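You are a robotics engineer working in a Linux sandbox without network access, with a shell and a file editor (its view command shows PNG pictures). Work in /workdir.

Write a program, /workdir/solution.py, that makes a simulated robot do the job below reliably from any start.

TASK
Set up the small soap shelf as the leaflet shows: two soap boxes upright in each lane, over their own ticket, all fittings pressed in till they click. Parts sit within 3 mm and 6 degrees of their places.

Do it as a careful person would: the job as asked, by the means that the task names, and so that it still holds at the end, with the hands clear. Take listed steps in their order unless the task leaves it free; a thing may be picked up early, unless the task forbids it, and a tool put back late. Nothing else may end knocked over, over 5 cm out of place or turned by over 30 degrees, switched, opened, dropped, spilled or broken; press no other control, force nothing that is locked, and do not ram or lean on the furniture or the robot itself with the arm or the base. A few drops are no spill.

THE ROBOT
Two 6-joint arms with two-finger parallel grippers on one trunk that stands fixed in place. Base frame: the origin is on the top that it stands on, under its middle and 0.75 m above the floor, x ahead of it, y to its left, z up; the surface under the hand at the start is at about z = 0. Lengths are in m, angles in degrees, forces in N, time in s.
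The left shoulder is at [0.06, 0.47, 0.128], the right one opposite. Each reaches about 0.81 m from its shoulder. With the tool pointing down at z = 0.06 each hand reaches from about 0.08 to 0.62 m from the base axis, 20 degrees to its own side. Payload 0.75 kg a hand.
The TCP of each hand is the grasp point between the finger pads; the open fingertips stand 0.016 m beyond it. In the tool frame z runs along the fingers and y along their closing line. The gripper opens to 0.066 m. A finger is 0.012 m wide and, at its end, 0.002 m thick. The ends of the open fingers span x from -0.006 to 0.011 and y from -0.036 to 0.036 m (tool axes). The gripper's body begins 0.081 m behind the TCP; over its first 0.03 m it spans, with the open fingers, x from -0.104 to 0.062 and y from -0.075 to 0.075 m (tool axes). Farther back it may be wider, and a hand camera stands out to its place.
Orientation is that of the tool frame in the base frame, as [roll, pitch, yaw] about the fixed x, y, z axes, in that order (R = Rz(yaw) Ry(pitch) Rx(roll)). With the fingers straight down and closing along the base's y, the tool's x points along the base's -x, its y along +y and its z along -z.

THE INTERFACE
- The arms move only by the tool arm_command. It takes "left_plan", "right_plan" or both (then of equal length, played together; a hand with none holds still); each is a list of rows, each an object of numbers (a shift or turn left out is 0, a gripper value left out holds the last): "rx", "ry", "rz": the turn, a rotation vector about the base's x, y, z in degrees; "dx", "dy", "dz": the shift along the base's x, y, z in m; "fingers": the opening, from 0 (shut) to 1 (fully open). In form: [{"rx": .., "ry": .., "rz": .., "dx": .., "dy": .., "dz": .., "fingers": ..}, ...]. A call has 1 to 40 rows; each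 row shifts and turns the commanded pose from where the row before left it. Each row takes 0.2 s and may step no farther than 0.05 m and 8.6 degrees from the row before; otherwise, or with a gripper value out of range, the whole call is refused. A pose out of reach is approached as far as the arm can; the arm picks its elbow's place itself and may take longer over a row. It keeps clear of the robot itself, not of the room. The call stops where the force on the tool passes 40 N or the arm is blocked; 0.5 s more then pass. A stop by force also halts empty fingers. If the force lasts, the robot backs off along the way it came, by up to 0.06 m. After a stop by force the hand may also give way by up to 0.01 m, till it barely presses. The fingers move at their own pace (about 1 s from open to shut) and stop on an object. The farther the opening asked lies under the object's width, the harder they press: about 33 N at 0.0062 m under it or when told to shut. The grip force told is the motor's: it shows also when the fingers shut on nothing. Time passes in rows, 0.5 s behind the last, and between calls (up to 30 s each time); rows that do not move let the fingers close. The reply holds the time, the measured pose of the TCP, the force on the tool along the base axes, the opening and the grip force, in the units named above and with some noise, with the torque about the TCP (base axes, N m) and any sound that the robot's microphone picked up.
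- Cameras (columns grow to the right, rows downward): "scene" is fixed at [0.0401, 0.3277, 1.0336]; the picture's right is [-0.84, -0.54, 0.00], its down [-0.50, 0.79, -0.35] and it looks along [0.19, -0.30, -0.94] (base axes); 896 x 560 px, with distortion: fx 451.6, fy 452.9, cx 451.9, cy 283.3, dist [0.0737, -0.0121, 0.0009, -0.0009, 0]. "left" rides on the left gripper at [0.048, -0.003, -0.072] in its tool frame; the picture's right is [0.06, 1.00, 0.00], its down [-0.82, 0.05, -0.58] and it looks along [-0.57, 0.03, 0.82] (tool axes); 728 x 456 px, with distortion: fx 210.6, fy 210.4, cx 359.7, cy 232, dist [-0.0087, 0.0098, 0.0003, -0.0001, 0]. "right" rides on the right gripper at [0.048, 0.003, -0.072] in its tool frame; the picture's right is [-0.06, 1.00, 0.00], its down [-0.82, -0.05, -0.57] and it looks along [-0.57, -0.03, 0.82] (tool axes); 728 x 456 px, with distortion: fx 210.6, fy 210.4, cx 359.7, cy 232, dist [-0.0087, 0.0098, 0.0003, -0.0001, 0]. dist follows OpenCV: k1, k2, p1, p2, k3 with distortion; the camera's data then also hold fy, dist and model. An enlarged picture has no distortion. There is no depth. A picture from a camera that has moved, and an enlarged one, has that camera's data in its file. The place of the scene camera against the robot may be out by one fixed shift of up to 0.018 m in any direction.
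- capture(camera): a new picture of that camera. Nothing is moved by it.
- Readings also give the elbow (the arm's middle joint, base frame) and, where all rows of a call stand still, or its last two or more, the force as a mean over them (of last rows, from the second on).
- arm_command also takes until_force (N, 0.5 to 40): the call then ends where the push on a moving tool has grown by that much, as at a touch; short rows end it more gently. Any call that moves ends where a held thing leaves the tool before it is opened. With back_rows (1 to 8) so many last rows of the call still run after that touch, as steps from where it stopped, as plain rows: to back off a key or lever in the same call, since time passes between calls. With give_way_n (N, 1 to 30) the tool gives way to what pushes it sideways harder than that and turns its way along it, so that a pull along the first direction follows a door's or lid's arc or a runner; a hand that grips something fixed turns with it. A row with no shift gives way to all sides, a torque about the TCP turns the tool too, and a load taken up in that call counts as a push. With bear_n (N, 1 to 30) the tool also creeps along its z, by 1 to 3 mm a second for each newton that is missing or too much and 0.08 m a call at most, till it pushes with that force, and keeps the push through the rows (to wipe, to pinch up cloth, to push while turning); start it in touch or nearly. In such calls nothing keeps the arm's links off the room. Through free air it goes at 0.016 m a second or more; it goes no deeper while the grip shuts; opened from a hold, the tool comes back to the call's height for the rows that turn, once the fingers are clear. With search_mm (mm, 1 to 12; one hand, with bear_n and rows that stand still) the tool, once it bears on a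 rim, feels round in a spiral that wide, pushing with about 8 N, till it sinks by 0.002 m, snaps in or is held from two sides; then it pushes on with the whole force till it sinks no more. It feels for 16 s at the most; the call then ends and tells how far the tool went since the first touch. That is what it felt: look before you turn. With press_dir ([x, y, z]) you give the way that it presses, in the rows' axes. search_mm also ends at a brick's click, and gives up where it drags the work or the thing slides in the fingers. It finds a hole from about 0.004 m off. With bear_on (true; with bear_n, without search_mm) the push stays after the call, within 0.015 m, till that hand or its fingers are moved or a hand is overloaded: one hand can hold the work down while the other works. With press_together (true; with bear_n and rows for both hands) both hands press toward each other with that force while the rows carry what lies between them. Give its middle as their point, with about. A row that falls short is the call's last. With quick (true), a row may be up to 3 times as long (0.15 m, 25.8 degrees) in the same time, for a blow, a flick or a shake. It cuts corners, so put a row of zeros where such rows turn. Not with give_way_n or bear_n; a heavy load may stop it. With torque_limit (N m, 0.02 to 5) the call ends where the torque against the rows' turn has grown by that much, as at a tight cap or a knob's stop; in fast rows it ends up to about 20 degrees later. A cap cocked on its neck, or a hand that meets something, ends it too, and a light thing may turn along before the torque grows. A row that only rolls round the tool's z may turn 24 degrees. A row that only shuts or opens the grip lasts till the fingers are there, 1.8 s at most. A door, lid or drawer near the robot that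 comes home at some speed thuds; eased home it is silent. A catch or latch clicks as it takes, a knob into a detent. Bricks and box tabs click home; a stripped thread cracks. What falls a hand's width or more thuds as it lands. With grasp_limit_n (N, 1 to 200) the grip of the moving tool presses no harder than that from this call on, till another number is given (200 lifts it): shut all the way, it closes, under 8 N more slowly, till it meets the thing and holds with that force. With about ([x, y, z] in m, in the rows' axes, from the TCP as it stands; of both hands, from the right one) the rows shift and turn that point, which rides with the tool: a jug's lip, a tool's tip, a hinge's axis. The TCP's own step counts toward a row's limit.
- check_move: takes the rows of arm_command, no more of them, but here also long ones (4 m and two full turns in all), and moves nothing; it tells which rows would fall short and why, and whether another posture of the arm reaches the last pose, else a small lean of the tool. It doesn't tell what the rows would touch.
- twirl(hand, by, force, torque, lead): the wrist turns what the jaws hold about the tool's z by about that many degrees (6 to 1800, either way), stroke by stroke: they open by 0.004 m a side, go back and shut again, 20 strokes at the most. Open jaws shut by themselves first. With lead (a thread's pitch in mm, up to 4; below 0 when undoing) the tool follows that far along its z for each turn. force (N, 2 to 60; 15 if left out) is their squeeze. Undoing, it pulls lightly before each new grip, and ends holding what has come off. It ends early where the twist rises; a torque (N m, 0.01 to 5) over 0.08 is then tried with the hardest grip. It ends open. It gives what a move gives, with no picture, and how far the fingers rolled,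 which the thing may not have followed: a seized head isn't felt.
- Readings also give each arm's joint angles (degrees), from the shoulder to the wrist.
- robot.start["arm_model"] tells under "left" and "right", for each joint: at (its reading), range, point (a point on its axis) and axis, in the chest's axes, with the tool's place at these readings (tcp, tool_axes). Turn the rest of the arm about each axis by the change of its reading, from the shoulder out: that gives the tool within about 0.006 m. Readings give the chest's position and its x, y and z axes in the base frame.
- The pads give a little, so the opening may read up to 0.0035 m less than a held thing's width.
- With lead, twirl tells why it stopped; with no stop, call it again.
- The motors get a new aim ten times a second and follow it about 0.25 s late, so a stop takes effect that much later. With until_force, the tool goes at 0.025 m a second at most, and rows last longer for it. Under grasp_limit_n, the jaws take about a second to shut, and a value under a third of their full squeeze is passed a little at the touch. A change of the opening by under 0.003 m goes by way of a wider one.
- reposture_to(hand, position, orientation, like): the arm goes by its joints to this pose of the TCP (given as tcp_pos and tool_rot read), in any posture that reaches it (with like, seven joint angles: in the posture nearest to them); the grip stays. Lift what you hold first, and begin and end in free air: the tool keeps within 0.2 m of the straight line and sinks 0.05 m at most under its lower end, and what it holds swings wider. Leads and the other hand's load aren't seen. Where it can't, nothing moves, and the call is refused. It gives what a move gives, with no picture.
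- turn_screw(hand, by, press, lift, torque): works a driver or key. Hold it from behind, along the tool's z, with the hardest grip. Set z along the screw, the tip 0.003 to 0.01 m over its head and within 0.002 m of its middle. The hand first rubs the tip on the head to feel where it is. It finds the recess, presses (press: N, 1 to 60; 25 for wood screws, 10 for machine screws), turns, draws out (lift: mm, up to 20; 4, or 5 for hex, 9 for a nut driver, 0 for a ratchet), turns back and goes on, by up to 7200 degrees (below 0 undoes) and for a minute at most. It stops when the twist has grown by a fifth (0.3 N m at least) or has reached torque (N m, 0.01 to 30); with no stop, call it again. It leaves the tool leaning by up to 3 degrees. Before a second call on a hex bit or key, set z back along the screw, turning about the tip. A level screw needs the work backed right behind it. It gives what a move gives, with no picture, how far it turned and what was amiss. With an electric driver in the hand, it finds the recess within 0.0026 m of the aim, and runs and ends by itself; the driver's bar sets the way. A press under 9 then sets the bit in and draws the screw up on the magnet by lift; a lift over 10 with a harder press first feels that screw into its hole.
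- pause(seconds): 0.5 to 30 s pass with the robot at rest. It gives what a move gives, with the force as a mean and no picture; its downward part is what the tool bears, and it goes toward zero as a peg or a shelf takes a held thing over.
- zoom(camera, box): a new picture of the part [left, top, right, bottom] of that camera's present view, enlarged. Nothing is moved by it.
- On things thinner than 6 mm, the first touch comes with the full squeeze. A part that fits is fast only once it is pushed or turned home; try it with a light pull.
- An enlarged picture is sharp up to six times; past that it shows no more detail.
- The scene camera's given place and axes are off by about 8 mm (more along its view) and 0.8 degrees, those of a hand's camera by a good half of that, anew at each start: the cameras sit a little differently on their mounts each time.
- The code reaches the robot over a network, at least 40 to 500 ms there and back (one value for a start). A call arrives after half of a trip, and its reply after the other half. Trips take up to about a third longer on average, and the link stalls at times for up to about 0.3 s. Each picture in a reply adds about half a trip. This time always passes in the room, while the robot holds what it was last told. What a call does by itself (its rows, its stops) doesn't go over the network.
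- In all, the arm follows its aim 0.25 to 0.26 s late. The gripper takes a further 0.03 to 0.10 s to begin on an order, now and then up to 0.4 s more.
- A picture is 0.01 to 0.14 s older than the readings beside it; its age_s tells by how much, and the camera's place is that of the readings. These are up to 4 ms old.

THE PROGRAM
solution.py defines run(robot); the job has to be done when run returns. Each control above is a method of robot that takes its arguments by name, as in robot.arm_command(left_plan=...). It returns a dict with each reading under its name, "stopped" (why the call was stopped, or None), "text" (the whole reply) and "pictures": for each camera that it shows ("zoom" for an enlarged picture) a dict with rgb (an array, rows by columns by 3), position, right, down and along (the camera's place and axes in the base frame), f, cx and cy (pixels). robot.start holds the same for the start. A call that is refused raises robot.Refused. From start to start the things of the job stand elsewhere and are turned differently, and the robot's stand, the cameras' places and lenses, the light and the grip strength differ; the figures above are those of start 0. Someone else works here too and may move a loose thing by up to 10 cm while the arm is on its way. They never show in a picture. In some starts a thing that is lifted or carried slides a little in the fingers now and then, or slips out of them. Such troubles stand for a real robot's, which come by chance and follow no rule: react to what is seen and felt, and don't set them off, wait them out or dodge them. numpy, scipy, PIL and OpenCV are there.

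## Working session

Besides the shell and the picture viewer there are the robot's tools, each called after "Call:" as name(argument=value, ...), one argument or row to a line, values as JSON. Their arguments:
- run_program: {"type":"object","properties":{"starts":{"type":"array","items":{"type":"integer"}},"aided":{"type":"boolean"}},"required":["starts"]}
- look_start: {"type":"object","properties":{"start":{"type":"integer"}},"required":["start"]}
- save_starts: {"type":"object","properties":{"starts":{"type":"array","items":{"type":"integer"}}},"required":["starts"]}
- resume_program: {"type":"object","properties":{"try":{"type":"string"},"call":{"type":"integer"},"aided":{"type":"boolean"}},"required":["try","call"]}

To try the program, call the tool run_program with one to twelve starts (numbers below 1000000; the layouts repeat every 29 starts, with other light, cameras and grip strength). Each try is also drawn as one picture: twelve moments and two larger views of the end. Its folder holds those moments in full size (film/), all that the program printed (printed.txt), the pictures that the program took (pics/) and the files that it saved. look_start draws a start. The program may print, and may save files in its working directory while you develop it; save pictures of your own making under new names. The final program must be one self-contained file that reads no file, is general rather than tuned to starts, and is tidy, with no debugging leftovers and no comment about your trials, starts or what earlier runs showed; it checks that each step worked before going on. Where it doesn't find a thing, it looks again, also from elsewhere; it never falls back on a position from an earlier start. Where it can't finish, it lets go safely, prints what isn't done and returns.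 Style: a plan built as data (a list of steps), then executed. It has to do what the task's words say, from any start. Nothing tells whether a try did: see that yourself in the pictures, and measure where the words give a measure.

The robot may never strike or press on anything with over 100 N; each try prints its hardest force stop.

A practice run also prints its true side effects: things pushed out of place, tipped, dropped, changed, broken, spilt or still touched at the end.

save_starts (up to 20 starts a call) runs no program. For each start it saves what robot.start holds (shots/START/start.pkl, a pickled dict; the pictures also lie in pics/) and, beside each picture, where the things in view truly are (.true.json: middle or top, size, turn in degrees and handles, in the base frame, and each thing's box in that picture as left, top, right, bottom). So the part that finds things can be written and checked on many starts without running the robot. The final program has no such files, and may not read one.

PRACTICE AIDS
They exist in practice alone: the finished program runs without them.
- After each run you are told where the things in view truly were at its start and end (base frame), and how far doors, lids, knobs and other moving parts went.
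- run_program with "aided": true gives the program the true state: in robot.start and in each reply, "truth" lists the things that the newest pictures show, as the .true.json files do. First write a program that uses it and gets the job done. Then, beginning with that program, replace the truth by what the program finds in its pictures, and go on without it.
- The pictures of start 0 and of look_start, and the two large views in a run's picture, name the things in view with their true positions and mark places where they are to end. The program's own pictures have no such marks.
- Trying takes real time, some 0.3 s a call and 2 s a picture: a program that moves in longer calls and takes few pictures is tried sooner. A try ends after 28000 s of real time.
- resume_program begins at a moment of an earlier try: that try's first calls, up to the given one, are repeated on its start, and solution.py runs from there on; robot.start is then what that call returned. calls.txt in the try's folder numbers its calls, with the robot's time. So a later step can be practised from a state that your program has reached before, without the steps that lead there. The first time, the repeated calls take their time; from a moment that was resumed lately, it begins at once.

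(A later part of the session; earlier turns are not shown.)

Call:
run_program(
  starts=[10,11,12,13],
  aided=true,
)

```text
start 10: the program ran to its end; ended at 916 s after 499 calls; force stops 0; side effects: none; picture: runs/030_start10/film.png
truly, at the start (base frame, m): slotted shelf base middle [0.328, 0.0, 0.011], turned -90.0 degrees; lavender soap box middle [0.4, -0.404, 0.026], turned 19.0 degrees; lavender soap box middle [0.184, -0.111, 0.026], turned -160.0 degrees; olive soap box middle [0.276, -0.274, 0.026], turned 118.0 degrees; olive soap box middle [0.274, -0.426, 0.026], turned 62.0 degrees; orange soap box middle [0.074, -0.172, 0.026], turned 170.0 degrees; orange soap box middle [0.561, -0.3, 0.026], turned 84.0 degrees; lane divider middle [0.438, 0.502, 0.023], turned -38.0 degrees; lane divider middle [0.303, 0.232, 0.023], turned 69.0 degrees; lane divider middle [0.561, 0.284, 0.023], turned -137.0 degrees; lane divider middle [0.202, 0.39, 0.023], turned -70.0 degrees; front fence middle [0.178, 0.031, 0.014], turned -71.0 degrees; back stop middle [0.582, 0.401, 0.028], turned 63.0 degrees; lavender price ticket middle [0.46, 0.266, 0.016], turned 126.0 degrees; front fence middle [0.315, 0.435, 0.014], turned -13.0 degrees; back stop middle [0.085, 0.09, 0.028], turned -94.0 degrees
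truly, at the end (base frame, m): slotted shelf base middle [0.328, 0.0, 0.011], turned -90.0 degrees; lavender soap box middle [0.343, 0.085, 0.047], turned -90.0 degrees; lavender soap box middle [0.309, 0.085, 0.047], turned -90.0 degrees; olive soap box middle [0.309, 0.0, 0.047], turned 90.0 degrees; olive soap box middle [0.342, -0.001, 0.047], turned -90.0 degrees; orange soap box middle [0.309, -0.084, 0.047], turned 90.0 degrees; orange soap box middle [0.342, -0.083, 0.047], turned -90.0 degrees; lane divider middle [0.342, -0.042, 0.037], turned -90.0 degrees; lane divider middle [0.342, 0.126, 0.037], turned 90.0 degrees; lane divider middle [0.342, -0.126, 0.037], turned -90.0 degrees; lane divider middle [0.342, 0.042, 0.037], turned -90.0 degrees; front fence middle [0.292, 0.084, 0.028], turned -90.0 degrees; back stop middle [0.372, -0.084, 0.042], turned -90.0 degrees; lavender price ticket middle [0.263, 0.084, 0.03], turned -90.0 degrees; front fence middle [0.292, 0.0, 0.028], turned -90.0 degrees; back stop middle [0.372, 0.084, 0.042], turned -90.0 degrees
20 of 20 parts are in place.
cpu 83

start 11: the program ran to its end; ended at 1051 s after 445 calls; force stops 0; side effects: none; picture: runs/030_start11/film.png
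truly, at the start (base frame, m): slotted shelf base middle [0.378, 0.05, 0.011], turned -90.0 degrees; lavender soap box middle [0.506, -0.371, 0.026], turned 176.0 degrees; lavender soap box middle [0.294, -0.18, 0.026], turned 110.0 degrees; olive soap box middle [0.4, -0.285, 0.026], turned -80.0 degrees; olive soap box middle [0.499, -0.166, 0.026], turned 67.0 degrees; orange soap box middle [0.167, -0.2, 0.026], turned -106.0 degrees; orange soap box middle [0.204, -0.059, 0.026], turned -101.0 degrees; lane divider middle [0.229, 0.254, 0.023], turned -95.0 degrees; lane divider middle [0.329, 0.297, 0.023], turned -83.0 degrees; lane divider middle [0.272, 0.399, 0.023], turned -114.0 degrees; lane divider middle [0.209, 0.166, 0.023], turned 87.0 degrees; front fence middle [0.666, 0.497, 0.014], turned 56.0 degrees; back stop middle [0.334, 0.533, 0.028], turned -23.0 degrees; lavender price ticket middle [0.464, 0.263, 0.016], turned 44.0 degrees; front fence middle [0.453, 0.341, 0.014], turned 70.0 degrees; back stop middle [0.22, 0.475, 0.028], turned 44.0 degrees
truly, at the end (base frame, m): slotted shelf base middle [0.378, 0.05, 0.011], turned -90.0 degrees; lavender soap box middle [0.506, -0.371, 0.026], turned 176.0 degrees; lavender soap box middle [0.36, 0.132, 0.047], turned 90.0 degrees; olive soap box middle [0.36, 0.05, 0.047], turned 90.0 degrees; olive soap box middle [0.499, -0.166, 0.026], turned 67.0 degrees; orange soap box middle [0.169, -0.2, 0.026], turned -106.0 degrees; orange soap box middle [0.36, -0.035, 0.047], turned -90.0 degrees; lane divider middle [0.392, -0.076, 0.037], turned 90.0 degrees; lane divider middle [0.392, 0.008, 0.037], turned 90.0 degrees; lane divider middle [0.392, 0.176, 0.037], turned -90.0 degrees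; lane divider middle [0.392, 0.092, 0.037], turned 90.0 degrees; front fence middle [0.342, -0.034, 0.028], turned -90.0 degrees; back stop middle [0.334, 0.533, 0.028], turned -23.0 degrees; lavender price ticket middle [0.464, 0.263, 0.016], turned 44.0 degrees; front fence middle [0.342, 0.05, 0.028], turned -90.0 degrees; back stop middle [0.22, 0.475, 0.028], turned 44.0 degrees
At the front fence at 84, -36 mm on the base: the fingers did not close on the front fence.
At the front fence at 84, -36 mm on the base: the fingers did not close on the front fence.
At the orange box at 84, -18.6 mm on the base: stopped in row 8 (right hand): the held thing left the tool.
At the lavender box at -84, 13.5 mm on the base: no lavender box can be brought to its place.
At the lavender box at -84, 13.5 mm on the base: no lavender box can be brought to its place.
At the lavender box at -84, 13.5 mm on the base: no lavender box can be brought to its place.
At the lavender box at -84, 13.5 mm on the base: no lavender box can be brought to its place.
At the lavender box at -84, 13.5 mm on the base: no lavender box can be brought to its place.
At the lavender box at -84, 13.5 mm on the base: no lavender box can be brought to its place.
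At the lavender box at -84, 13.5 mm on the base: no lavender box can be brought to its place.
At the lavender box at -84, 13.5 mm on the base: no lavender box can be brought to its place.
At the lavender box at -84, 13.5 mm on the base: no lavender box can be brought to its place.
At the lavender box at -84, 13.5 mm on the base: no lavender box can be brought to its place.
Giving up: the lavender box at -84, 13.5 mm on the base could not be placed.
Not done: the lavender box at -84, 13.5 mm on the base.
Not done: the olive box at 0, 13.5 mm on the base.
Not done: the orange box at 84, 13.5 mm on the base.
Not done: the back stop at -84, 44.4 mm on the base.
Not done: the back stop at 0, 44.4 mm on the base.
Not done: the back stop at 84, 44.4 mm on the base.
Not done: the lavender ticket at -84, -64.7 mm on the base.
Not done: the olive ticket at 0, -64.7 mm on the base.
Not done: the orange ticket at 84, -64.7 mm on the base.
Not done: the flag at 134, -65 mm on the base.
10 of 20 parts are in place.
cpu 262

start 12: the program ran to its end; ended at 1104 s after 644 calls; force stops 0; side effects: none; picture: runs/030_start12/film.png
truly, at the start (base frame, m): slotted shelf base middle [0.355, 0.09, 0.011], turned -95.0 degrees; lavender soap box middle [0.171, -0.037, 0.026], turned -72.0 degrees; lavender soap box middle [0.321, -0.157, 0.026], turned -70.0 degrees; olive soap box middle [0.319, -0.369, 0.026], turned 128.0 degrees; olive soap box middle [0.233, -0.173, 0.026], turned -97.0 degrees; orange soap box middle [0.431, -0.26, 0.026], turned 60.0 degrees; orange soap box middle [0.439, -0.177, 0.026], turned 6.0 degrees; lane divider middle [0.391, 0.323, 0.023], turned 111.0 degrees; lane divider middle [0.232, 0.284, 0.023], turned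 98.0 degrees; lane divider middle [0.241, 0.395, 0.023], turned -35.0 degrees; front fence middle [0.569, 0.499, 0.014], turned 72.0 degrees; back stop middle [0.513, 0.384, 0.028], turned 170.0 degrees; lavender price ticket middle [0.491, 0.109, 0.016], turned -69.0 degrees; front fence middle [0.498, 0.52, 0.014], turned -167.0 degrees; back stop middle [0.491, 0.313, 0.028], turned -18.0 degrees; olive price ticket middle [0.487, 0.036, 0.016], turned 102.0 degrees
truly, at the end (base frame, m): slotted shelf base middle [0.354, 0.09, 0.011], turned -95.0 degrees; lavender soap box middle [0.343, 0.176, 0.047], turned 84.0 degrees; lavender soap box middle [0.376, 0.172, 0.047], turned -95.0 degrees; olive soap box middle [0.367, 0.09, 0.047], turned 85.0 degrees; olive soap box middle [0.336, 0.092, 0.047], turned 85.0 degrees; orange soap box middle [0.329, 0.009, 0.047], turned 85.0 degrees; orange soap box middle [0.361, 0.004, 0.047], turned -95.0 degrees; lane divider middle [0.357, -0.036, 0.037], turned -95.0 degrees; lane divider middle [0.365, 0.047, 0.037], turned 85.0 degrees; lane divider middle [0.372, 0.131, 0.037], turned -95.0 degrees; lane divider middle [0.38, 0.215, 0.037], turned 85.0 degrees; front fence middle [0.313, 0.179, 0.023], turned 84.0 degrees; back stop middle [0.399, 0.086, 0.042], turned -95.0 degrees; lavender price ticket middle [0.181, 0.259, 0.016], turned 30.0 degrees; front fence middle [0.311, 0.01, 0.028], turned 85.0 degrees; back stop middle [0.391, 0.003, 0.042], turned -95.0 degrees
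At the front fence at -84, -36 mm on the base: the front fence is not where it was.
At the lavender box at -84, -18.6 mm on the base: something is in the way of the hand.
At the lavender box at -84, -18.6 mm on the base: the lavender box has slid in the fingers.
At the lavender box at -84, -18.6 mm on the base: the lavender box has slid in the fingers.
At the lavender box at -84, -18.6 mm on the base: something is in the way of the hand.
At the olive box at 0, 13.5 mm on the base: the olive box does not come down as it should.
At the olive box at 0, 13.5 mm on the base: the olive box has slid in the fingers.
At the lavender ticket at -84, -64.7 mm on the base: the lavender ticket does not click.
At the lavender ticket at -84, -64.7 mm on the base: the lavender ticket has met the rim of its slot.
At the lavender ticket at -84, -64.7 mm on the base: the lavender ticket has met the rim of its slot.
At the lavender ticket at -84, -64.7 mm on the base: the lavender ticket has met the rim of its slot.
At the lavender ticket at -84, -64.7 mm on the base: the lavender ticket does not click.
At the lavender ticket at -84, -64.7 mm on the base: the lavender ticket has slid in the fingers.
At the lavender ticket at -84, -64.7 mm on the base: the lavender ticket has slid in the fingers.
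At the lavender ticket at -84, -64.7 mm on the base: the lavender ticket has met the rim of its slot.
At the lavender ticket at -84, -64.7 mm on the base: the lavender ticket does not click.
At the lavender ticket at -84, -64.7 mm on the base: the lavender ticket does not click.
Giving up: the lavender ticket at -84, -64.7 mm on the base could not be placed.
Not done: the lavender ticket at -84, -64.7 mm on the base.
Not done: the olive ticket at 0, -64.7 mm on the base.
Not done: the orange ticket at 84, -64.7 mm on the base.
Not done: the flag at 134, -65 mm on the base.
16 of 20 parts are in place.
cpu 127

start 13: the program ran to its end; ended at 1137 s after 629 calls; force stops 0; side effects: none; picture: runs/030_start13/film.png
truly, at the start (base frame, m): slotted shelf base middle [0.364, 0.001, 0.011], turned -89.0 degrees; lavender soap box middle [0.291, -0.265, 0.026], turned 30.0 degrees; lavender soap box middle [0.455, -0.311, 0.026], turned 62.0 degrees; olive soap box middle [0.616, -0.308, 0.026], turned 85.0 degrees; olive soap box middle [0.405, -0.454, 0.026], turned 174.0 degrees; orange soap box middle [0.146, -0.117, 0.026], turned 5.0 degrees; orange soap box middle [0.44, -0.22, 0.026], turned -4.0 degrees; lane divider middle [0.339, 0.232, 0.023], turned -112.0 degrees; lane divider middle [0.27, 0.38, 0.023], turned -157.0 degrees; lane divider middle [0.176, 0.19, 0.023], turned -27.0 degrees; lane divider middle [0.369, 0.43, 0.023], turned 54.0 degrees; front fence middle [0.619, 0.415, 0.014], turned 61.0 degrees; back stop middle [0.441, 0.235, 0.028], turned -67.0 degrees; lavender price ticket middle [0.407, 0.314, 0.016], turned 98.0 degrees; front fence middle [0.517, 0.331, 0.014], turned 8.0 degrees; back stop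 middle [0.653, 0.273, 0.028], turned -69.0 degrees
truly, at the end (base frame, m): slotted shelf base middle [0.364, 0.002, 0.011], turned -90.0 degrees; lavender soap box middle [0.345, 0.084, 0.047], turned -90.0 degrees; lavender soap box middle [0.378, 0.086, 0.047], turned 91.0 degrees; olive soap box middle [0.345, 0.004, 0.047], turned 91.0 degrees; olive soap box middle [0.375, 0.003, 0.047], turned -89.0 degrees; orange soap box middle [0.379, -0.082, 0.047], turned 91.0 degrees; orange soap box middle [0.347, -0.082, 0.047], turned 91.0 degrees; lane divider middle [0.377, 0.128, 0.037], turned -90.0 degrees; lane divider middle [0.379, -0.04, 0.037], turned 90.0 degrees; lane divider middle [0.379, -0.124, 0.037], turned 90.0 degrees; lane divider middle [0.378, 0.044, 0.037], turned 91.0 degrees; front fence middle [0.329, -0.082, 0.028], turned -90.0 degrees; back stop middle [0.408, 0.086, 0.042], turned -90.0 degrees; lavender price ticket middle [0.299, 0.086, 0.029], turned -90.0 degrees; front fence middle [0.328, 0.002, 0.028], turned -89.0 degrees; back stop middle [0.41, -0.082, 0.042], turned -90.0 degrees
At the divider at 42, 14 mm on the base: something is in the way of the hand.
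At the divider at 126, 14 mm on the base: the divider has met the rim of its slot.
At the divider at 126, 14 mm on the base: the divider has met the rim of its slot.
At the olive ticket at 0, -64.7 mm on the base: the olive ticket has met the rim of its slot.
At the olive ticket at 0, -64.7 mm on the base: the olive ticket has met the rim of its slot.
At the flag at 134, -65 mm on the base: the flag has met the rim of its slot.
20 of 20 parts are in place.
cpu 130
```

```bash
cd /workdir; awk '/the front fence at -84/{f=1} f' runs/030_start12/log.txt | cut -c1-200 | awk '/^#/{n++} n<=7' | head -150
```

```text
#5 call 152 t=300 the front fence at -84, -36 mm on the base left final from [500.4 517.8 13.5] tips (0, 0, 11) slant 0/0
  seen 0.07 10 [6.7 11.7 0.0 0.0 0.0 12.1] | far
  TROUBLE at call 154: the front fence is not where it was; open 65.5 tips [498.9 517.7 56.9]
  world: wanting [] [('front fence', '[556.9 558.0 13.5]', 'up')]
#6 call 164 t=332 the front fence at -84, -36 mm on the base left final from [570.3 495.0 13.5] tips (0, 0, 11) slant 0/0
  seen 0.87 118 [-0.2 -0.2 0.0 -0.1 -0.0 0.2] | true-mine [-0.8 -0.4 0.5] yaw -0.5 tilt 0 vs 0.1
    at [0.8 1.1 0.8] [0.2 -0.2 -0.1] F [-1.0 1.6 1.1] 
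    at [0.9 0.7 2.2] [0.2 -0.2 -0.1] F [-0.4 2.1 0.8] 
    at [0.7 1.0 0.6] [0.3 -0.2 -0.2] F [-0.5 1.4 1.7] 
  gripped 2.0 of 3 F 32.8
  held 0.86 59 [0.1 -0.1 0.1 0.3 -0.1 -0.5] open 2.0 | true-mine [-0.9 0.4 1.6] yaw 0.0 tilt 0 vs 0.4
  base 0.85 435 [0.1 -0.0 0.2 -0.0 0.1 0.1]
    at [-1.4 -0.2 -0.7] [-0.2 -0.0 0.1] F [0.2 1.7 2.1] 
    at [0.3 -0.4 -0.4] [0.1 -0.0 -0.3] F [-2.4 -3.5 -0.3] 
    at [1.1 0.5 0.6] [0.2 0.0 -0.1] F [1.2 1.2 2.6] 
    at [-0.4 0.4 0.5] [0.2 -0.1 0.1] F [1.0 1.6 2.0] 
    >> call 179 arm_command  : snap
    at [-0.9 0.5 -1.9] [0.1 -0.1 0.4] F [3.6 3.6 5.4] 
    at [-0.9 0.5 -2.0] [0.1 -0.1 0.4] F [4.0 5.0 9.9] 
    at [-1.6 1.0 -2.2] [0.0 -0.2 0.3] F [1.7 1.9 1.1] released
#7 call 182 t=363 the front fence at 0, -36 mm on the base left final from [301.1 498.0 13.5] tips (0, 0, 11) slant 5/5
  seen 0.93 123 [-0.9 -0.7 -0.1 0.0 0.1 -0.5] | far
    at [0.3 -0.4 -0.0] [0.1 -0.1 0.1] F [-1.6 0.8 2.4] 
    at [1.1 -0.4 -1.4] [-0.3 -0.2 -0.3] F [-0.3 -0.1 2.9] 
    at [-0.1 0.8 -0.6] [-0.1 -0.0 -0.1] F [0.4 1.2 3.1] 
  gripped 2.0 of 3 F 33.0
  held 0.88 69 [0.1 -0.7 -0.0 -0.6 -1.6 -0.5] open 2.0 | far
  base 0.82 443 [-1.0 -0.6 -0.3 -0.1 0.2 0.1]
    at [-0.7 0.3 1.5] [-0.0 -0.2 -0.1] F [1.4 0.7 1.9] 
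    at [-0.4 0.1 0.0] [-0.1 -0.2 -0.2] F [1.6 1.0 1.9] 
    at [0.8 0.2 0.1] [-0.1 -0.2 -0.1] F [1.1 1.2 1.8] 
    >> call 196 arm_command  : snap
    at [0.3 0.1 -1.3] [-0.1 -0.1 -0.1] F [1.8 3.7 2.7] 
    at [0.2 0.1 -1.5] [-0.1 -0.0 -0.1] F [-3.1 -0.7 6.6] 
    at [0.0 -0.0 -1.4] [-0.1 -0.0 -0.1] F [-1.0 0.0 -1.8] released
#8 call 199 t=395 the front fence at 84, -36 mm on the base left final from [556.9 558.0 13.5] tips (0, 0, 11) slant 10/10
  seen 0.89 133 [0.0 -0.1 -0.0 0.0 -0.0 0.3] | true-mine [-0.3 -1.0 0.5] yaw 0.4 tilt 0 vs 0.0
    at [0.2 0.8 1.9] [0.1 -0.1 -0.0] F [-0.6 1.3 2.2] 
    at [-0.2 1.4 0.7] [0.1 -0.0 -0.0] F [-0.4 2.3 2.3] 
    at [-0.2 -0.8 0.1] [0.0 0.1 0.1] F [-0.4 1.9 3.2] 
  gripped 2.0 of 3 F 32.9
  held 0.82 61 [0.1 -0.6 0.2 -0.4 -0.8 -0.2] open 2.0 | true-mine [0.2 0.7 2.5] yaw 0.2 tilt 0 vs 0.9
  base 0.79 410 [-0.4 -0.6 -0.7 -0.1 -0.1 0.1]
    at [0.3 1.2 1.0] [0.1 0.0 -0.2] F [1.4 1.0 2.8] 
    at [-1.2 0.4 0.8] [0.1 0.0 -0.0] F [1.7 0.7 1.8] 
    at [0.3 0.0 -0.2] [-0.1 -0.0 -0.1] F [0.4 1.0 2.4] 
    >> call 213 arm_command  : snap
    at [-0.3 -0.1 -2.0] [-0.2 -0.0 -0.3] F [3.9 3.3 12.8] 
    at [-0.2 -0.2 -2.0] [0.0 -0.0 -0.4] F [3.7 4.0 10.1] 
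    at [0.5 -0.0 -2.0] [-0.2 -0.3 -0.3] F [2.0 1.3 -0.4] released
#9 call 216 t=426 the lavender box at -84, -18.6 mm on the base left final from [172.2 -39.9 25.9] tips (0, 0, 30) slant 0/0
  seen 0.69 144 [1.7 2.3 -0.1 0.4 0.1 0.6] | true-mine [-1.9 -1.0 0.2] yaw -0.8 tilt 0 vs 0.4
    at [-0.1 0.5 2.2] [-0.1 0.1 0.0] F [1.5 0.6 2.4] 
    at [-1.0 0.8 -1.1] [0.0 0.1 0.2] F [2.2 0.4 1.9] 
    at [-0.1 0.7 -0.2] [0.2 0.1 0.1] F [2.3 0.9 2.5] 
  gripped 29.3 of 30 F 33.3
  held 0.90 152 [0.5 0.2 -1.4 -0.5 -0.5 -0.5] open 29.3 | true-mine [-0.7 -2.1 -0.7] yaw 0.3 tilt 0 vs 0.6
  base 0.79 566 [-0.5 -0.1 0.0 0.0 0.0 0.0]
    at [0.8 -1.2 0.2] [-0.1 -0.2 0.2] F [0.4 1.2 1.8] 
    at [-1.2 -0.5 -0.0] [-0.2 0.2 -0.1] F [-5.7 -5.0 -2.9] 
    at [1.0 0.6 -0.1] [0.1 0.2 -0.2] F [-2.0 -2.4 -0.2] 
    at [0.2 2.3 7.7] [0.4 -0.4 0.2] F [-1.1 0.2 10.8] 
    at [-1.3 2.3 4.6] [0.4 -0.4 0.2] F [-4.4 0.8 13.2] 
    at [-3.2 2.4 -0.2] [0.2 0.3 0.1] F [-10.0 1.3 10.9] 
    at [-2.7 2.6 -0.6] [0.1 0.4 0.2] F [-11.5 -3.1 8.7] 
    at [-2.9 4.0 5.9] [1.0 -0.2 0.1] F [-8.5 2.3 18.3] 
    at [-2.6 3.8 5.5] [1.0 -0.3 0.1] F [-9.7 1.5 19.6] 
    at [-2.3 3.5 5.0] [1.0 -0.3 0.1] F [-11.5 1.6 22.2] 
    at [-1.9 3.3 4.6] [0.6 0.0 0.2] F [-17.5 -2.0 21.8] 
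  TROUBLE at call 237: something is in the way of the hand; open 29.3 tips [348.3 174.0 65.3]
    >> call 239 arm_command  : pop
  held 0.55 53 [-6.5 0.0 3.2 0.7 13.9 -1.4] open 29.3 | true-mine [-4.6 0.7 -0.8] yaw 1.9 tilt 36 vs 14.2
  TROUBLE at call 241: the lavender box has slid in the fingers; open 29.3 tips [341.8 170.1 105.0]
  held 0.83 78 [-9.7 -0.4 -0.4 -1.2 15.9 1.1] open 29.3 | true-mine [-2.1 0.7 0.9] yaw -0.1 tilt 22 vs 16.1
  TROUBLE at call 244: the lavender box has slid in the fingers; open 29.3 tips [344.8 169.7 106.3]
  held 0.84 79 [-0.9 -0.1 -0.3 0.4 1.4 1.1] open 29.3 | true-mine [-1.5 -2.0 1.1] yaw -1.1 tilt 7 vs 1.7
  base 0.61 390 [-1.1 -0.5 -0.3 -0.0 0.1 -0.1]
    at [-0.1 -0.6 0.9] [0.0 -0.3 0.1] F [1.4 1.1 1.7] 
    at [-0.7 -0.5 5.3] [0.2 0.1 -0.3] F [0.0 -0.2 8.5] 
    at [-1.7 0.3 2.8] [0.0 0.4 -0.1] F [-3.0 -3.0 9.2] 
    at [-1.8 0.4 2.2] [-0.1 0.1 0.2] F [-3.3 -2.6 10.7] 
    at [-2.1 0.5 0.8] [-0.0 0.2 0.2] F [-4.5 -2.6 10.3] 
    at [-2.1 3.9 5.6] [0.7 0.1 0.2] F [-4.6 0.9 22.8] 
    at [-1.8 4.1 5.3] [0.9 0.0 0.3] F [-4.9 1.3 22.7] 
    at [-1.6 4.5 5.2] [1.0 0.0 0.2] F [-4.2 4.2 26.6] 
    at [-1.3 4.4 4.8] [1.0 -0.2 0.1] F [-4.9 3.5 28.2] 
  TROUBLE at call 256: something is in the way of the hand; open 29.3 tips [348.9 175.8 65.1]
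  held 0.28 27 [-1.1 0.0 0.4 0.0 -0.3 -0.3] open 29.3 | true-mine [-3.0 -1.3 3.1] yaw 0.1 tilt 34 vs 0.9
    at [1.5 -0.5 -3.2] [-0.0 -0.3 -0.3] F [2.4 0.8 0.9] 
    at [1.5 -0.2 5.5] [0.0 -0.4 0.1] F [4.9 -0.0 21.1] 
    at [2.2 0.5 4.5] [0.3 -0.9 0.3] F [7.4 0.8 27.8] 
    at [2.7 0.9 3.8] [0.5 -1.0 0.2] F [7.9 3.1 29.2] 
    at [-1.2 0.3 -5.4] [-0.1 0.5 -0.3] F [6.2 2.8 23.7] 
    at [-1.3 0.1 -5.4] [-0.1 0.4 -0.2] F [5.0 3.1 26.0] 
    at [-1.4 0.1 -5.4] [-0.1 0.4 -0.2] F [2.7 1.5 25.4] 
    at [-2.0 0.4 -10.0] [-0.3 0.8 -0.5] F [1.3 1.1 1.8] released
#10 call 269 t=505 the lavender box at -84, -18.6 mm on the base left final from [180.0 260.0 25.9] tips (0, 0, 30) slant 0/0
  seen 0.90 189 [0.2 -0.6 -0.2 -0.2 -0.2 -0.1] | true-mine [-0.3 -1.1 0.3] yaw -0.2 tilt 0 vs 0.3
    at [-0.7 -2.1 -1.2] [-0.1 0.2 -0.4] F [0.3 1.2 2.8] 
    at [1.5 -0.0 -0.1] [-0.1 0.1 -0.1] F [1.1 -0.2 1.8] 
    at [-0.4 0.8 -0.4] [-0.0 0.2 0.0] F [1.9 -0.4 1.6] 
  gripped 29.3 of 30 F 33.3
  held 0.96 162 [0.1 0.3 -0.3 -0.1 0.1 -0.2] open 29.3 | true-mine [-1.7 1.2 0.4] yaw -0.2 tilt 1 vs 0.5
  base 0.75 377 [0.3 -0.2 0.0 0.0 0.0 0.1]
    at [-0.6 0.8 -0.6] [-0.0 0.4 0.3] F [1.8 1.8 2.2] 
    at [0.3 0.4 -0.1] [0.0 -0.2 -0.1] F [0.8 1.1 0.5] 
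    at [0.3 0.1 1.2] [0.0 -0.2 0.2] F [1.9 1.4 1.6] 
    at [-0.0 -0.6 -0.0] [0.2 0.3 -0.3] F [-0.0 1.4 6.3] 
    at [-0.0 -0.5 -0.1] [0.2 0.3 -0.3] F [-2.9 -0.1 10.7] 
    at [-0.0 -0.5 -0.1] [0.2 0.2 -0.3] F [-1.7 -0.8 7.5] 
    at [-0.2 -0.3 -0.2] [0.4 0.4 -0.3] F [1.4 2.1 0.4] released
  check 0.83 | true-mine [-0.7 0.1 0.0] yaw 0.0 tilt 0 vs 0.0
#11 call 289 t=193 the olive box at 0, -18.6 mm on the base right final from [232.8 -176.7 25.9] tips (0, 0, 30) slant 20/20
  seen 0.81 113 [-0.6 0.3 -0.1 -0.0 0.1 -0.1] | true-mine [1.6 0.0 0.1] yaw 0.4 tilt 0 vs 0.1
    at [-0.2 0.2 0.3] [-0.1 0.4 0.1] F [-1.0 -0.3 2.5] 
    at [-1.3 0.2 0.2] [-0.0 -0.1 -0.3] F [-1.9 1.1 2.0] 
    at [-1.1 -0.0 -0.0] [-0.1 -0.1 -0.1] F [-0.5 0.5 1.4] 
  gripped 29.3 of 30 F 33.9
  held 0.89 86 [0.5 -0.0 -0.4 0.2 0.3 -0.0] open 29.3 | true-mine [-0.8 0.4 0.3] yaw 0.1 tilt 1 vs 0.2
  base 0.70 325 [0.2 -0.4 -0.3 -0.1 -0.0 -0.0]
    at [-0.4 0.5 -2.0] [-0.0 0.1 0.4] F [-11.8 5.0 0.8] 
    at [0.3 -0.6 0.5] [0.0 0.3 0.0] F [-10.7 5.3 0.3] 
    at [0.4 0.1 1.7] [0.3 0.5 0.0] F [-10.4 3.9 0.5] 
    at [-0.0 -0.8 -0.4] [-0.2 0.1 0.1] F [1.0 -0.0 3.0] 
    at [0.2 -0.9 -0.3] [0.1 -0.2 -0.1] F [6.4 -3.3 2.5] 
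    at [0.4 -0.9 -0.3] [0.1 -0.3 -0.1] F [2.8 -2.1 4.3] 
    at [0.5 -0.8 -0.0] [0.1 -0.3 0.0] F [0.2 0.0 -2.2] released
  check 0.83 | true-mine [-0.4 0.5 0.0] yaw 0.0 tilt 0 vs 0.0
```

View /workdir/runs/030_start12/film.png

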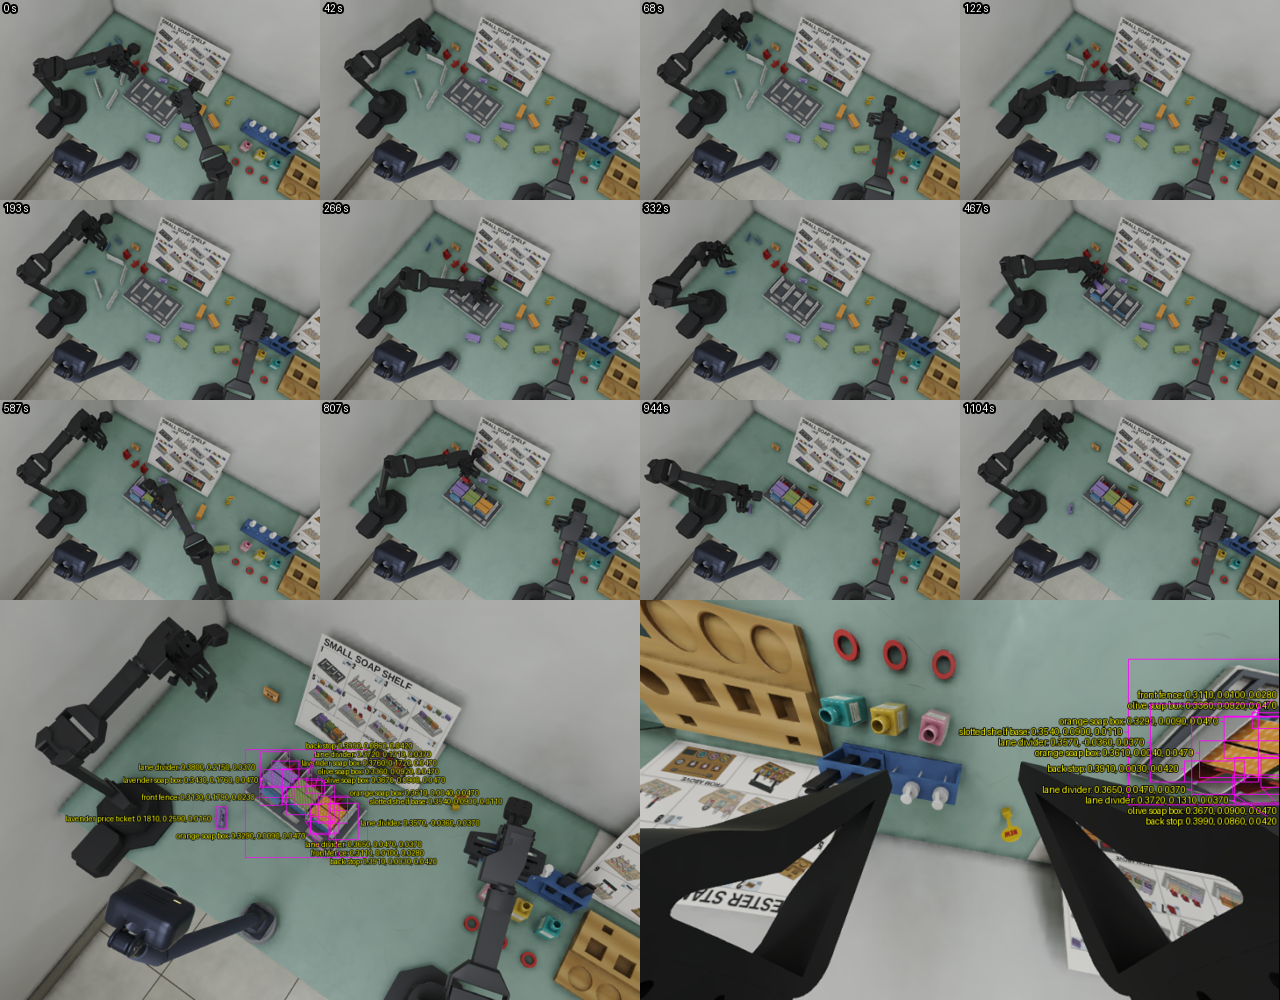

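```bash
cd /workdir/dev; grep -v "^    at" ../runs/030_start11/log.txt | cut -c1-220 | sed -n '/front fence at 84/,$p' | head -60; grep -B7 "did not close" ../runs/030_start11/log.txt | cut -c1-200; ls ../runs/030_start11/state*
```

```text
#8 call 206 t=420 the front fence at 84, -36 mm on the base left final from [666.7 500.3 13.5] tips (0, 0, 11) slant 20/20
  seen 0.92 109 [0.5 0.6 -0.1 -0.2 -0.1 -0.8] | true-mine [-1.2 -0.7 0.6] yaw 0.1 tilt 0 vs 0.2
  gripped 12.8 of 3 F 32.0
  TROUBLE at call 214: the fingers did not close on the front fence; open 12.8 tips [665.2 500.1 7.8]
  world: wanting [] []
#9 call 225 t=458 the front fence at 84, -36 mm on the base left final from [666.4 501.0 13.4] tips (0, 0, 11) slant 20/20
  seen 0.94 137 [-0.4 0.4 -0.0 -0.2 0.1 -0.1] | true-mine [-0.0 -0.6 0.6] yaw 0.2 tilt 0 vs 0.4
  gripped 12.8 of 3 F 31.6
  TROUBLE at call 232: the fingers did not close on the front fence; open 12.8 tips [663.5 502.1 6.6]
  world: wanting [] []
#10 call 243 t=495 the front fence at 84, -36 mm on the base left final from [665.8 501.0 13.4] tips (-12, 0, 11) slant 5/5
  seen 0.92 125 [0.0 3.0 -0.1 0.4 -0.2 -0.3] | true-mine [-0.8 -0.4 0.8] yaw -0.5 tilt 0 vs 0.2
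  gripped 1.9 of 3 F 31.8
  held 0.97 70 [-0.3 -0.1 -0.2 -0.3 0.4 0.4] open 1.9 | true-mine [0.0 -0.0 1.8] yaw -0.3 tilt 0 vs 1.0
  base 0.83 563 [-0.0 -0.1 -0.6 -0.0 0.0 0.1]
    >> call 261 arm_command  : snap
#11 call 264 t=535 the lavender box at -84, -18.6 mm on the base left final from [298.5 -178.7 25.9] tips (0, 0, 30) slant 40/40
  seen 0.91 165 [0.8 0.5 -0.8 -0.3 -0.3 -0.0] | true-mine [-0.9 0.1 0.9] yaw -0.2 tilt 0 vs 0.4
  gripped 29.1 of 30 F 31.6
  held 0.97 142 [-0.4 -0.3 -0.8 -0.2 0.5 0.1] open 29.1 | true-mine [-0.4 0.6 0.7] yaw -0.5 tilt 1 vs 0.5
  base 0.81 335 [-0.7 -0.2 -0.6 0.0 0.1 0.1]
  check 0.75 | true-mine [2.0 0.6 0.0] yaw 0.0 tilt 0 vs 0.0
#12 call 286 t=358 the olive box at 0, -18.6 mm on the base right final from [404.3 -284.4 25.9] tips (0, 0, 30) slant 20/20
  seen 0.82 115 [-1.3 0.1 -0.1 -0.0 -0.1 -0.2] | true-mine [2.0 -0.3 0.2] yaw 0.5 tilt 0 vs 0.1
  gripped 29.1 of 30 F 32.0
  held 0.90 87 [0.5 -0.0 -0.7 -0.0 0.5 0.2] open 29.1 | true-mine [0.0 0.4 0.8] yaw -0.2 tilt 1 vs 0.5
  base 0.75 356 [0.2 -0.3 -0.5 -0.0 -0.0 -0.1]
  check 0.83 | true-mine [0.0 0.6 0.0] yaw 0.0 tilt 0 vs 0.0
#13 call 311 t=616 the orange box at 84, -18.6 mm on the base right final from [171.6 -200.5 25.9] tips (0, 0, 30) slant 0/0
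  seen 0.98 137 [-1.0 0.9 -0.1 -0.0 0.1 -0.0] | true-mine [1.3 -0.2 0.1] yaw -0.2 tilt 0 vs 0.1
  gripped 29.1 of 30 F 32.0
    >> call 319 arm_command stopped in row 8 (right hand): the held thing left the tool; the commanded pose is now the 
  TROUBLE at call 319: stopped in row 8 (right hand): the held thing left the tool; open 0.0 tips [171.3 -200.7 73.0]
  world: wanting [] [('orange box', '[172.3 -199.5 25.9]', 'up')]
#14 call 329 t=654 the orange box at 84, -18.6 mm on the base right final from [208.5 -59.0 25.9] tips (0, 0, 30) slant 0/0
  seen 0.94 198 [-1.1 1.7 -0.2 0.1 0.1 -0.4] | true-mine [1.2 -0.3 0.3] yaw -0.3 tilt 0 vs 0.2
  gripped 29.1 of 30 F 32.0
  held 0.88 149 [0.1 0.6 -0.4 0.6 -0.2 0.1] open 29.1 | true-mine [1.5 -0.9 1.8] yaw -0.1 tilt 0 vs 0.8
  base 0.85 490 [1.1 -0.6 -0.7 -0.1 0.1 0.0]
  check 0.87 | true-mine [1.0 0.6 0.0] yaw 0.0 tilt 0 vs 0.0
  TROUBLE at call 351: no lavender box can be brought to its place; open 65.9 tips [363.8 -35.7 94.5]
  world: wanting [] []
  TROUBLE at call 361: no lavender box can be brought to its place; open 65.9 tips [543.3 -454.0 207.2]
  world: wanting [] []
  TROUBLE at call 372: no lavender box can be brought to its place; open 65.9 tips [369.3 -425.8 165.9]
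  world: wanting [] []
  TROUBLE at call 382: no lavender box can be brought to its place; open 65.9 tips [352.4 -312.9 150.1]
  world: wanting [] []
  TROUBLE at call 392: no lavender box can be brought to its place; open 65.9 tips [344.3 -379.3 148.8]
  world: wanting [] []
  TROUBLE at call 402: no lavender box can be brought to its place; open 65.9 tips [471.3 -521.4 163.1]
  world: wanting [] []
  TROUBLE at call 412: no lavender box can be brought to its place; open 65.9 tips [369.8 -422.1 165.6]
  world: wanting [] []
  TROUBLE at call 422: no lavender box can be brought to its place; open 65.9 tips [543.1 -428.7 138.7]
  world: wanting [] []
  TROUBLE at call 432: no lavender box can be brought to its place; open 65.9 tips [351.7 -313.0 148.1]
  world: wanting [] []
  TROUBLE at call 442: no lavender box can be brought to its place; open 65.9 tips [465.3 -418.6 135.9]
#8 call 206 t=420 the front fence at 84, -36 mm on the base left final from [666.7 500.3 13.5] tips (0, 0, 11) slant 20/20
  seen 0.92 109 [0.5 0.6 -0.1 -0.2 -0.1 -0.8] | true-mine [-1.2 -0.7 0.6] yaw 0.1 tilt 0 vs 0.2
    at [0.3 -1.4 0.9] [0.7 -0.2 0.1] F [0.8 12.4 -0.4] 
    at [-0.5 0.7 4.4] [0.9 0.2 -0.0] F [0.1 -3.5 0.9] 
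    at [-0.6 -1.8 -2.2] [-0.4 0.2 0.2] F [-0.4 -10.1 -0.9] 
    at [1.1 -0.8 -1.5] [-0.2 -0.3 0.1] F [0.9 0.5 0.3] 
  gripped 12.8 of 3 F 32.0
  TROUBLE at call 214: the fingers did not close on the front fence; open 12.8 tips [665.2 500.1 7.8]
  world: wanting [] []
#9 call 225 t=458 the front fence at 84, -36 mm on the base left final from [666.4 501.0 13.4] tips (0, 0, 11) slant 20/20
  seen 0.94 137 [-0.4 0.4 -0.0 -0.2 0.1 -0.1] | true-mine [-0.0 -0.6 0.6] yaw 0.2 tilt 0 vs 0.4
    at [0.6 0.5 -1.0] [1.1 0.2 -0.1] F [1.1 11.2 -0.3] 
    at [0.7 0.1 -1.4] [-0.1 -0.3 0.1] F [-0.4 -11.0 -0.3] 
    at [-0.6 -0.4 -1.9] [0.0 0.1 -0.1] F [0.4 2.9 1.6] 
  gripped 12.8 of 3 F 31.6
  TROUBLE at call 232: the fingers did not close on the front fence; open 12.8 tips [663.5 502.1 6.6]
../runs/030_start11/state116.pkl
../runs/030_start11/state134.pkl
../runs/030_start11/state151.pkl
../runs/030_start11/state170.pkl
../runs/030_start11/state189.pkl
../runs/030_start11/state206.pkl
../runs/030_start11/state225.pkl
../runs/030_start11/state243.pkl
../runs/030_start11/state264.pkl
../runs/030_start11/state286.pkl
../runs/030_start11/state311.pkl
../runs/030_start11/state329.pkl
../runs/030_start11/state81.pkl
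../runs/030_start11/state99.pkl
```

```bash
cd /workdir; cut -c1-200 runs/030_start13/log.txt | awk '/^#/{buf=""} {buf=buf"\n"$0} /TROUBLE/{print buf; buf=""}'; cat dev/t47.py
```

```text
#3 call 117 t=254 the divider at 42, 14 mm on the base left final from [267.4 380.9 23.0] tips (0, 0, 18) slant 20/20
  seen 0.97 200 [0.0 0.8 -0.1 0.0 -0.2 0.3] | true-mine [4.4 -1.4 0.1] yaw 0.1 tilt 0 vs 0.2
    at [0.0 -2.3 -1.0] [-0.4 0.1 -0.1] F [0.7 0.8 2.6] 
    at [-1.1 -2.3 0.8] [0.2 0.0 0.1] F [1.1 0.9 2.0] 
    at [-0.5 -0.6 -0.4] [0.0 0.2 0.2] F [-2.5 -2.7 0.2] 
    at [0.2 0.6 0.1] [0.0 -0.1 0.0] F [0.2 1.3 2.0] 
  gripped 1.7 of 3 F 33.2
  held 0.96 118 [-0.2 -0.5 -0.2 -0.7 -0.1 0.6] open 1.7 | true-mine [-0.2 -0.9 1.1] yaw -0.5 tilt 0 vs 0.6
  base 0.70 378 [-0.1 -0.3 -0.6 -0.0 0.0 -0.0]
    at [0.7 -0.4 6.3] [0.1 -0.5 -0.0] F [10.2 4.7 0.1] 
    at [0.7 0.4 1.5] [0.4 -0.6 0.0] F [8.3 3.0 0.9] 
    at [-0.6 -1.9 -2.2] [0.3 -0.6 0.0] F [9.4 4.9 -0.5] 
    at [-1.5 0.0 -1.3] [0.2 -0.6 0.1] F [2.5 1.3 -3.0] 
    at [-1.5 0.8 -0.4] [0.3 -0.7 0.1] F [-1.6 -0.4 -4.0] 
    at [1.8 1.5 5.1] [0.5 -1.5 0.1] F [-4.2 -1.9 -2.5] 
  TROUBLE at call 134: something is in the way of the hand; open 1.7 tips [380.2 -41.1 47.6]

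#4 call 146 t=201 the divider at 126, 14 mm on the base right final from [175.1 190.7 23.0] tips (0, 15, 18) slant 30/30
  seen 0.98 271 [0.3 0.6 -0.1 0.2 -0.4 1.5] | true-mine [-1.2 -2.8 0.1] yaw -0.7 tilt 0 vs 0.5
    at [0.1 0.2 3.2] [0.2 -0.0 -0.0] F [-1.5 0.9 0.9] 
    at [0.4 -0.2 -0.3] [0.1 -0.0 0.1] F [-1.4 0.9 1.3] 
    at [-0.3 -0.6 0.5] [0.0 -0.1 0.2] F [-1.8 0.2 2.0] 
  gripped 1.7 of 3 F 33.1
  held 0.95 104 [0.3 0.5 -0.4 -0.1 -0.2 0.7] open 1.7 | true-mine [-0.3 0.1 0.6] yaw -0.3 tilt 0 vs 0.3
  base 0.66 386 [-0.4 0.2 -0.5 -0.1 0.0 0.2]
    at [-0.6 -0.2 0.3] [-0.2 -0.1 -0.2] F [-1.4 -0.8 1.8] 
    at [-0.2 0.5 1.6] [0.2 -0.1 0.1] F [-0.6 0.7 2.2] 
    at [-0.5 0.4 6.0] [0.4 -0.0 0.1] F [4.4 -6.6 11.7] 
    at [-0.2 0.3 5.4] [0.3 0.2 -0.1] F [2.9 -2.0 19.0] 
  TROUBLE at call 161: the divider has met the rim of its slot; open 2.0 tips [365.8 -122.9 35.8]

  held 0.87 97 [0.1 -0.2 0.2 -0.6 0.0 0.1] open 1.7 | true-mine [0.4 0.6 0.0] yaw -1.0 tilt 1 vs 0.7
  base 0.68 392 [0.0 0.2 -0.3 -0.1 -0.0 0.2]
    at [-1.4 0.2 1.0] [0.3 0.0 -0.3] F [0.6 1.1 1.8] 
    at [-0.3 0.3 -0.5] [0.1 -0.3 0.1] F [-0.1 -1.2 1.7] 
    at [-1.8 0.2 1.0] [-0.1 -0.1 0.4] F [-0.7 0.6 2.2] 
    at [0.8 -0.3 -1.2] [-0.4 -0.3 -0.2] F [1.6 -2.2 0.3] 
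    at [-1.1 1.1 5.8] [0.5 -0.1 0.4] F [5.5 -6.8 19.0] 
  TROUBLE at call 170: the divider has met the rim of its slot; open 1.7 tips [366.6 -122.4 36.3]

#21 call 519 t=908 the olive ticket at 0, -64.7 mm on the base right final from [356.0 -357.4 15.5] tips (0, 1, 12) slant 10/10
  seen 1.00 122 [-1.0 -0.2 -0.2 -0.2 -0.0 0.2] | far
    at [0.2 0.2 0.4] [0.1 -0.0 -0.1] F [-1.1 0.5 2.3] 
    at [0.3 -0.1 -0.7] [-0.0 -0.1 -0.1] F [0.1 1.5 2.0] 
    at [0.3 0.2 -0.8] [-0.1 -0.1 -0.0] F [0.4 -0.0 3.1] 
  gripped 52.8 of 54 F 32.6
  held 0.92 48 [0.1 -0.8 -0.4 -0.3 -0.1 -0.1] open 52.8 | far
  base 0.71 520 [-0.0 -0.1 -0.5 0.1 -0.1 0.1]
    at [1.2 -0.4 -0.9] [-0.2 0.2 0.1] F [-1.8 1.0 1.6] 
    at [1.2 1.0 0.1] [0.1 -0.1 0.2] F [-1.9 0.9 2.1] 
    at [-0.3 0.9 0.1] [0.1 0.0 -0.3] F [7.6 -3.2 -0.7] 
    at [-0.5 0.5 5.5] [0.2 0.3 -0.2] F [-0.6 -1.6 13.9] 
    at [-0.2 0.1 5.1] [0.1 0.3 -0.5] F [-2.2 1.2 16.5] 
  TROUBLE at call 535: the olive ticket has met the rim of its slot; open 52.8 tips [300.9 2.1 29.6]

  held 0.90 47 [0.1 -0.4 0.2 -0.2 -0.0 -0.3] open 52.8 | far
  base 0.72 525 [-0.2 -0.1 -0.5 0.1 -0.1 0.1]
    at [1.4 0.0 -0.9] [-0.0 -0.1 -0.3] F [-0.8 0.2 2.0] 
    at [1.5 0.0 -0.6] [-0.0 -0.2 -0.0] F [6.2 -3.0 -0.6] 
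    at [0.9 0.1 -0.5] [-0.0 -0.1 0.1] F [2.8 -2.0 0.3] 
    at [-0.9 -0.2 1.9] [0.1 0.3 0.1] F [-0.9 1.2 1.2] 
    at [-0.6 -0.4 5.2] [0.3 0.4 0.0] F [0.9 -1.5 14.6] 
  TROUBLE at call 544: the olive ticket has met the rim of its slot; open 52.8 tips [300.8 2.8 29.6]

#24 call 595 t=1074 the flag at 134, -65 mm on the base right final from [501.9 -99.5 51.9] tips (0, 0, 36) slant 0/0
  seen 0.91 134 [-0.1 -1.0 -0.0 -0.1 -0.2 0.9] | no truth
    at [1.5 -0.7 -0.4] [-0.4 -0.3 0.1] F [-0.8 0.5 1.4] 
    at [-1.8 0.2 -0.4] [-0.0 0.2 0.3] F [-0.8 2.2 2.7] 
    at [-1.4 -0.9 1.0] [0.2 -0.1 -0.1] F [-1.0 1.1 2.6] 
  gripped 5.2 of 6 F 33.0
  held 0.61 59 [0.1 0.5 0.0 1.1 -0.2 -0.1] open 4.9 | no truth
  base 0.77 304 [-1.6 -0.2 -0.1 -0.1 0.3 0.0]
    at [-0.2 0.2 0.6] [-0.3 0.1 0.2] F [-0.5 1.1 1.5] 
    at [0.7 -0.2 0.0] [0.0 -0.0 -0.2] F [-0.8 0.7 2.4] 
    at [0.0 0.4 5.8] [0.2 0.1 0.2] F [4.7 -1.9 18.2] 
  TROUBLE at call 608: the flag has met the rim of its slot; open 4.9 tips [300.9 -129.3 56.4]
import glob,re,sys,numpy as np
np.set_printoptions(precision=1,suppress=True,linewidth=200)
by={}
for f in sorted(g for p in sys.argv[1:] for g in glob.glob(p+'/log.txt')):
    step=None; seq=[]; snap=None
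    for l in list(open(f))+['#']:
        if l.startswith('#') or l.startswith('  held') or 'TROUBLE' in l:
            if seq and step and 'box' not in step:
                k=next((i for i,s in enumerate(seq) if s[3]>6.5),len(seq))
                if snap is not None and snap<len(seq): by.setdefault(step,[]).append(seq[snap][:3])
                s=seq[k:(snap+1 if snap is not None else None)]
                if sum(x[2]>5 for x in s)>=2 or snap is None: print(f[8:-8],step[:22],'OK ' if snap is not None else 'FAIL',' '.join('(%.1f %.1f) %.1f/%.0fN'%tuple(x) for x in s))
            seq=[]; snap=None; on=False
            if m:=re.match(r'#.* the (.*?) mm on the base \w+ (\w+)',l): step=m[1] if m[2]=='final' else None
        if l.startswith('  base'): on=True
        elif ': snap' in l and snap is None: snap=len(seq)
        elif (m:=re.match(r'\s+at \[(.*?)\] \[.*?\] F \[(.*?)\]',l)) and on and 'released' not in l: seq.append([*map(float,m[1].split()),float(m[2].split()[2])])
for k,v in by.items(): print(k,len(v),np.median(v,0),np.std(v,0))
```

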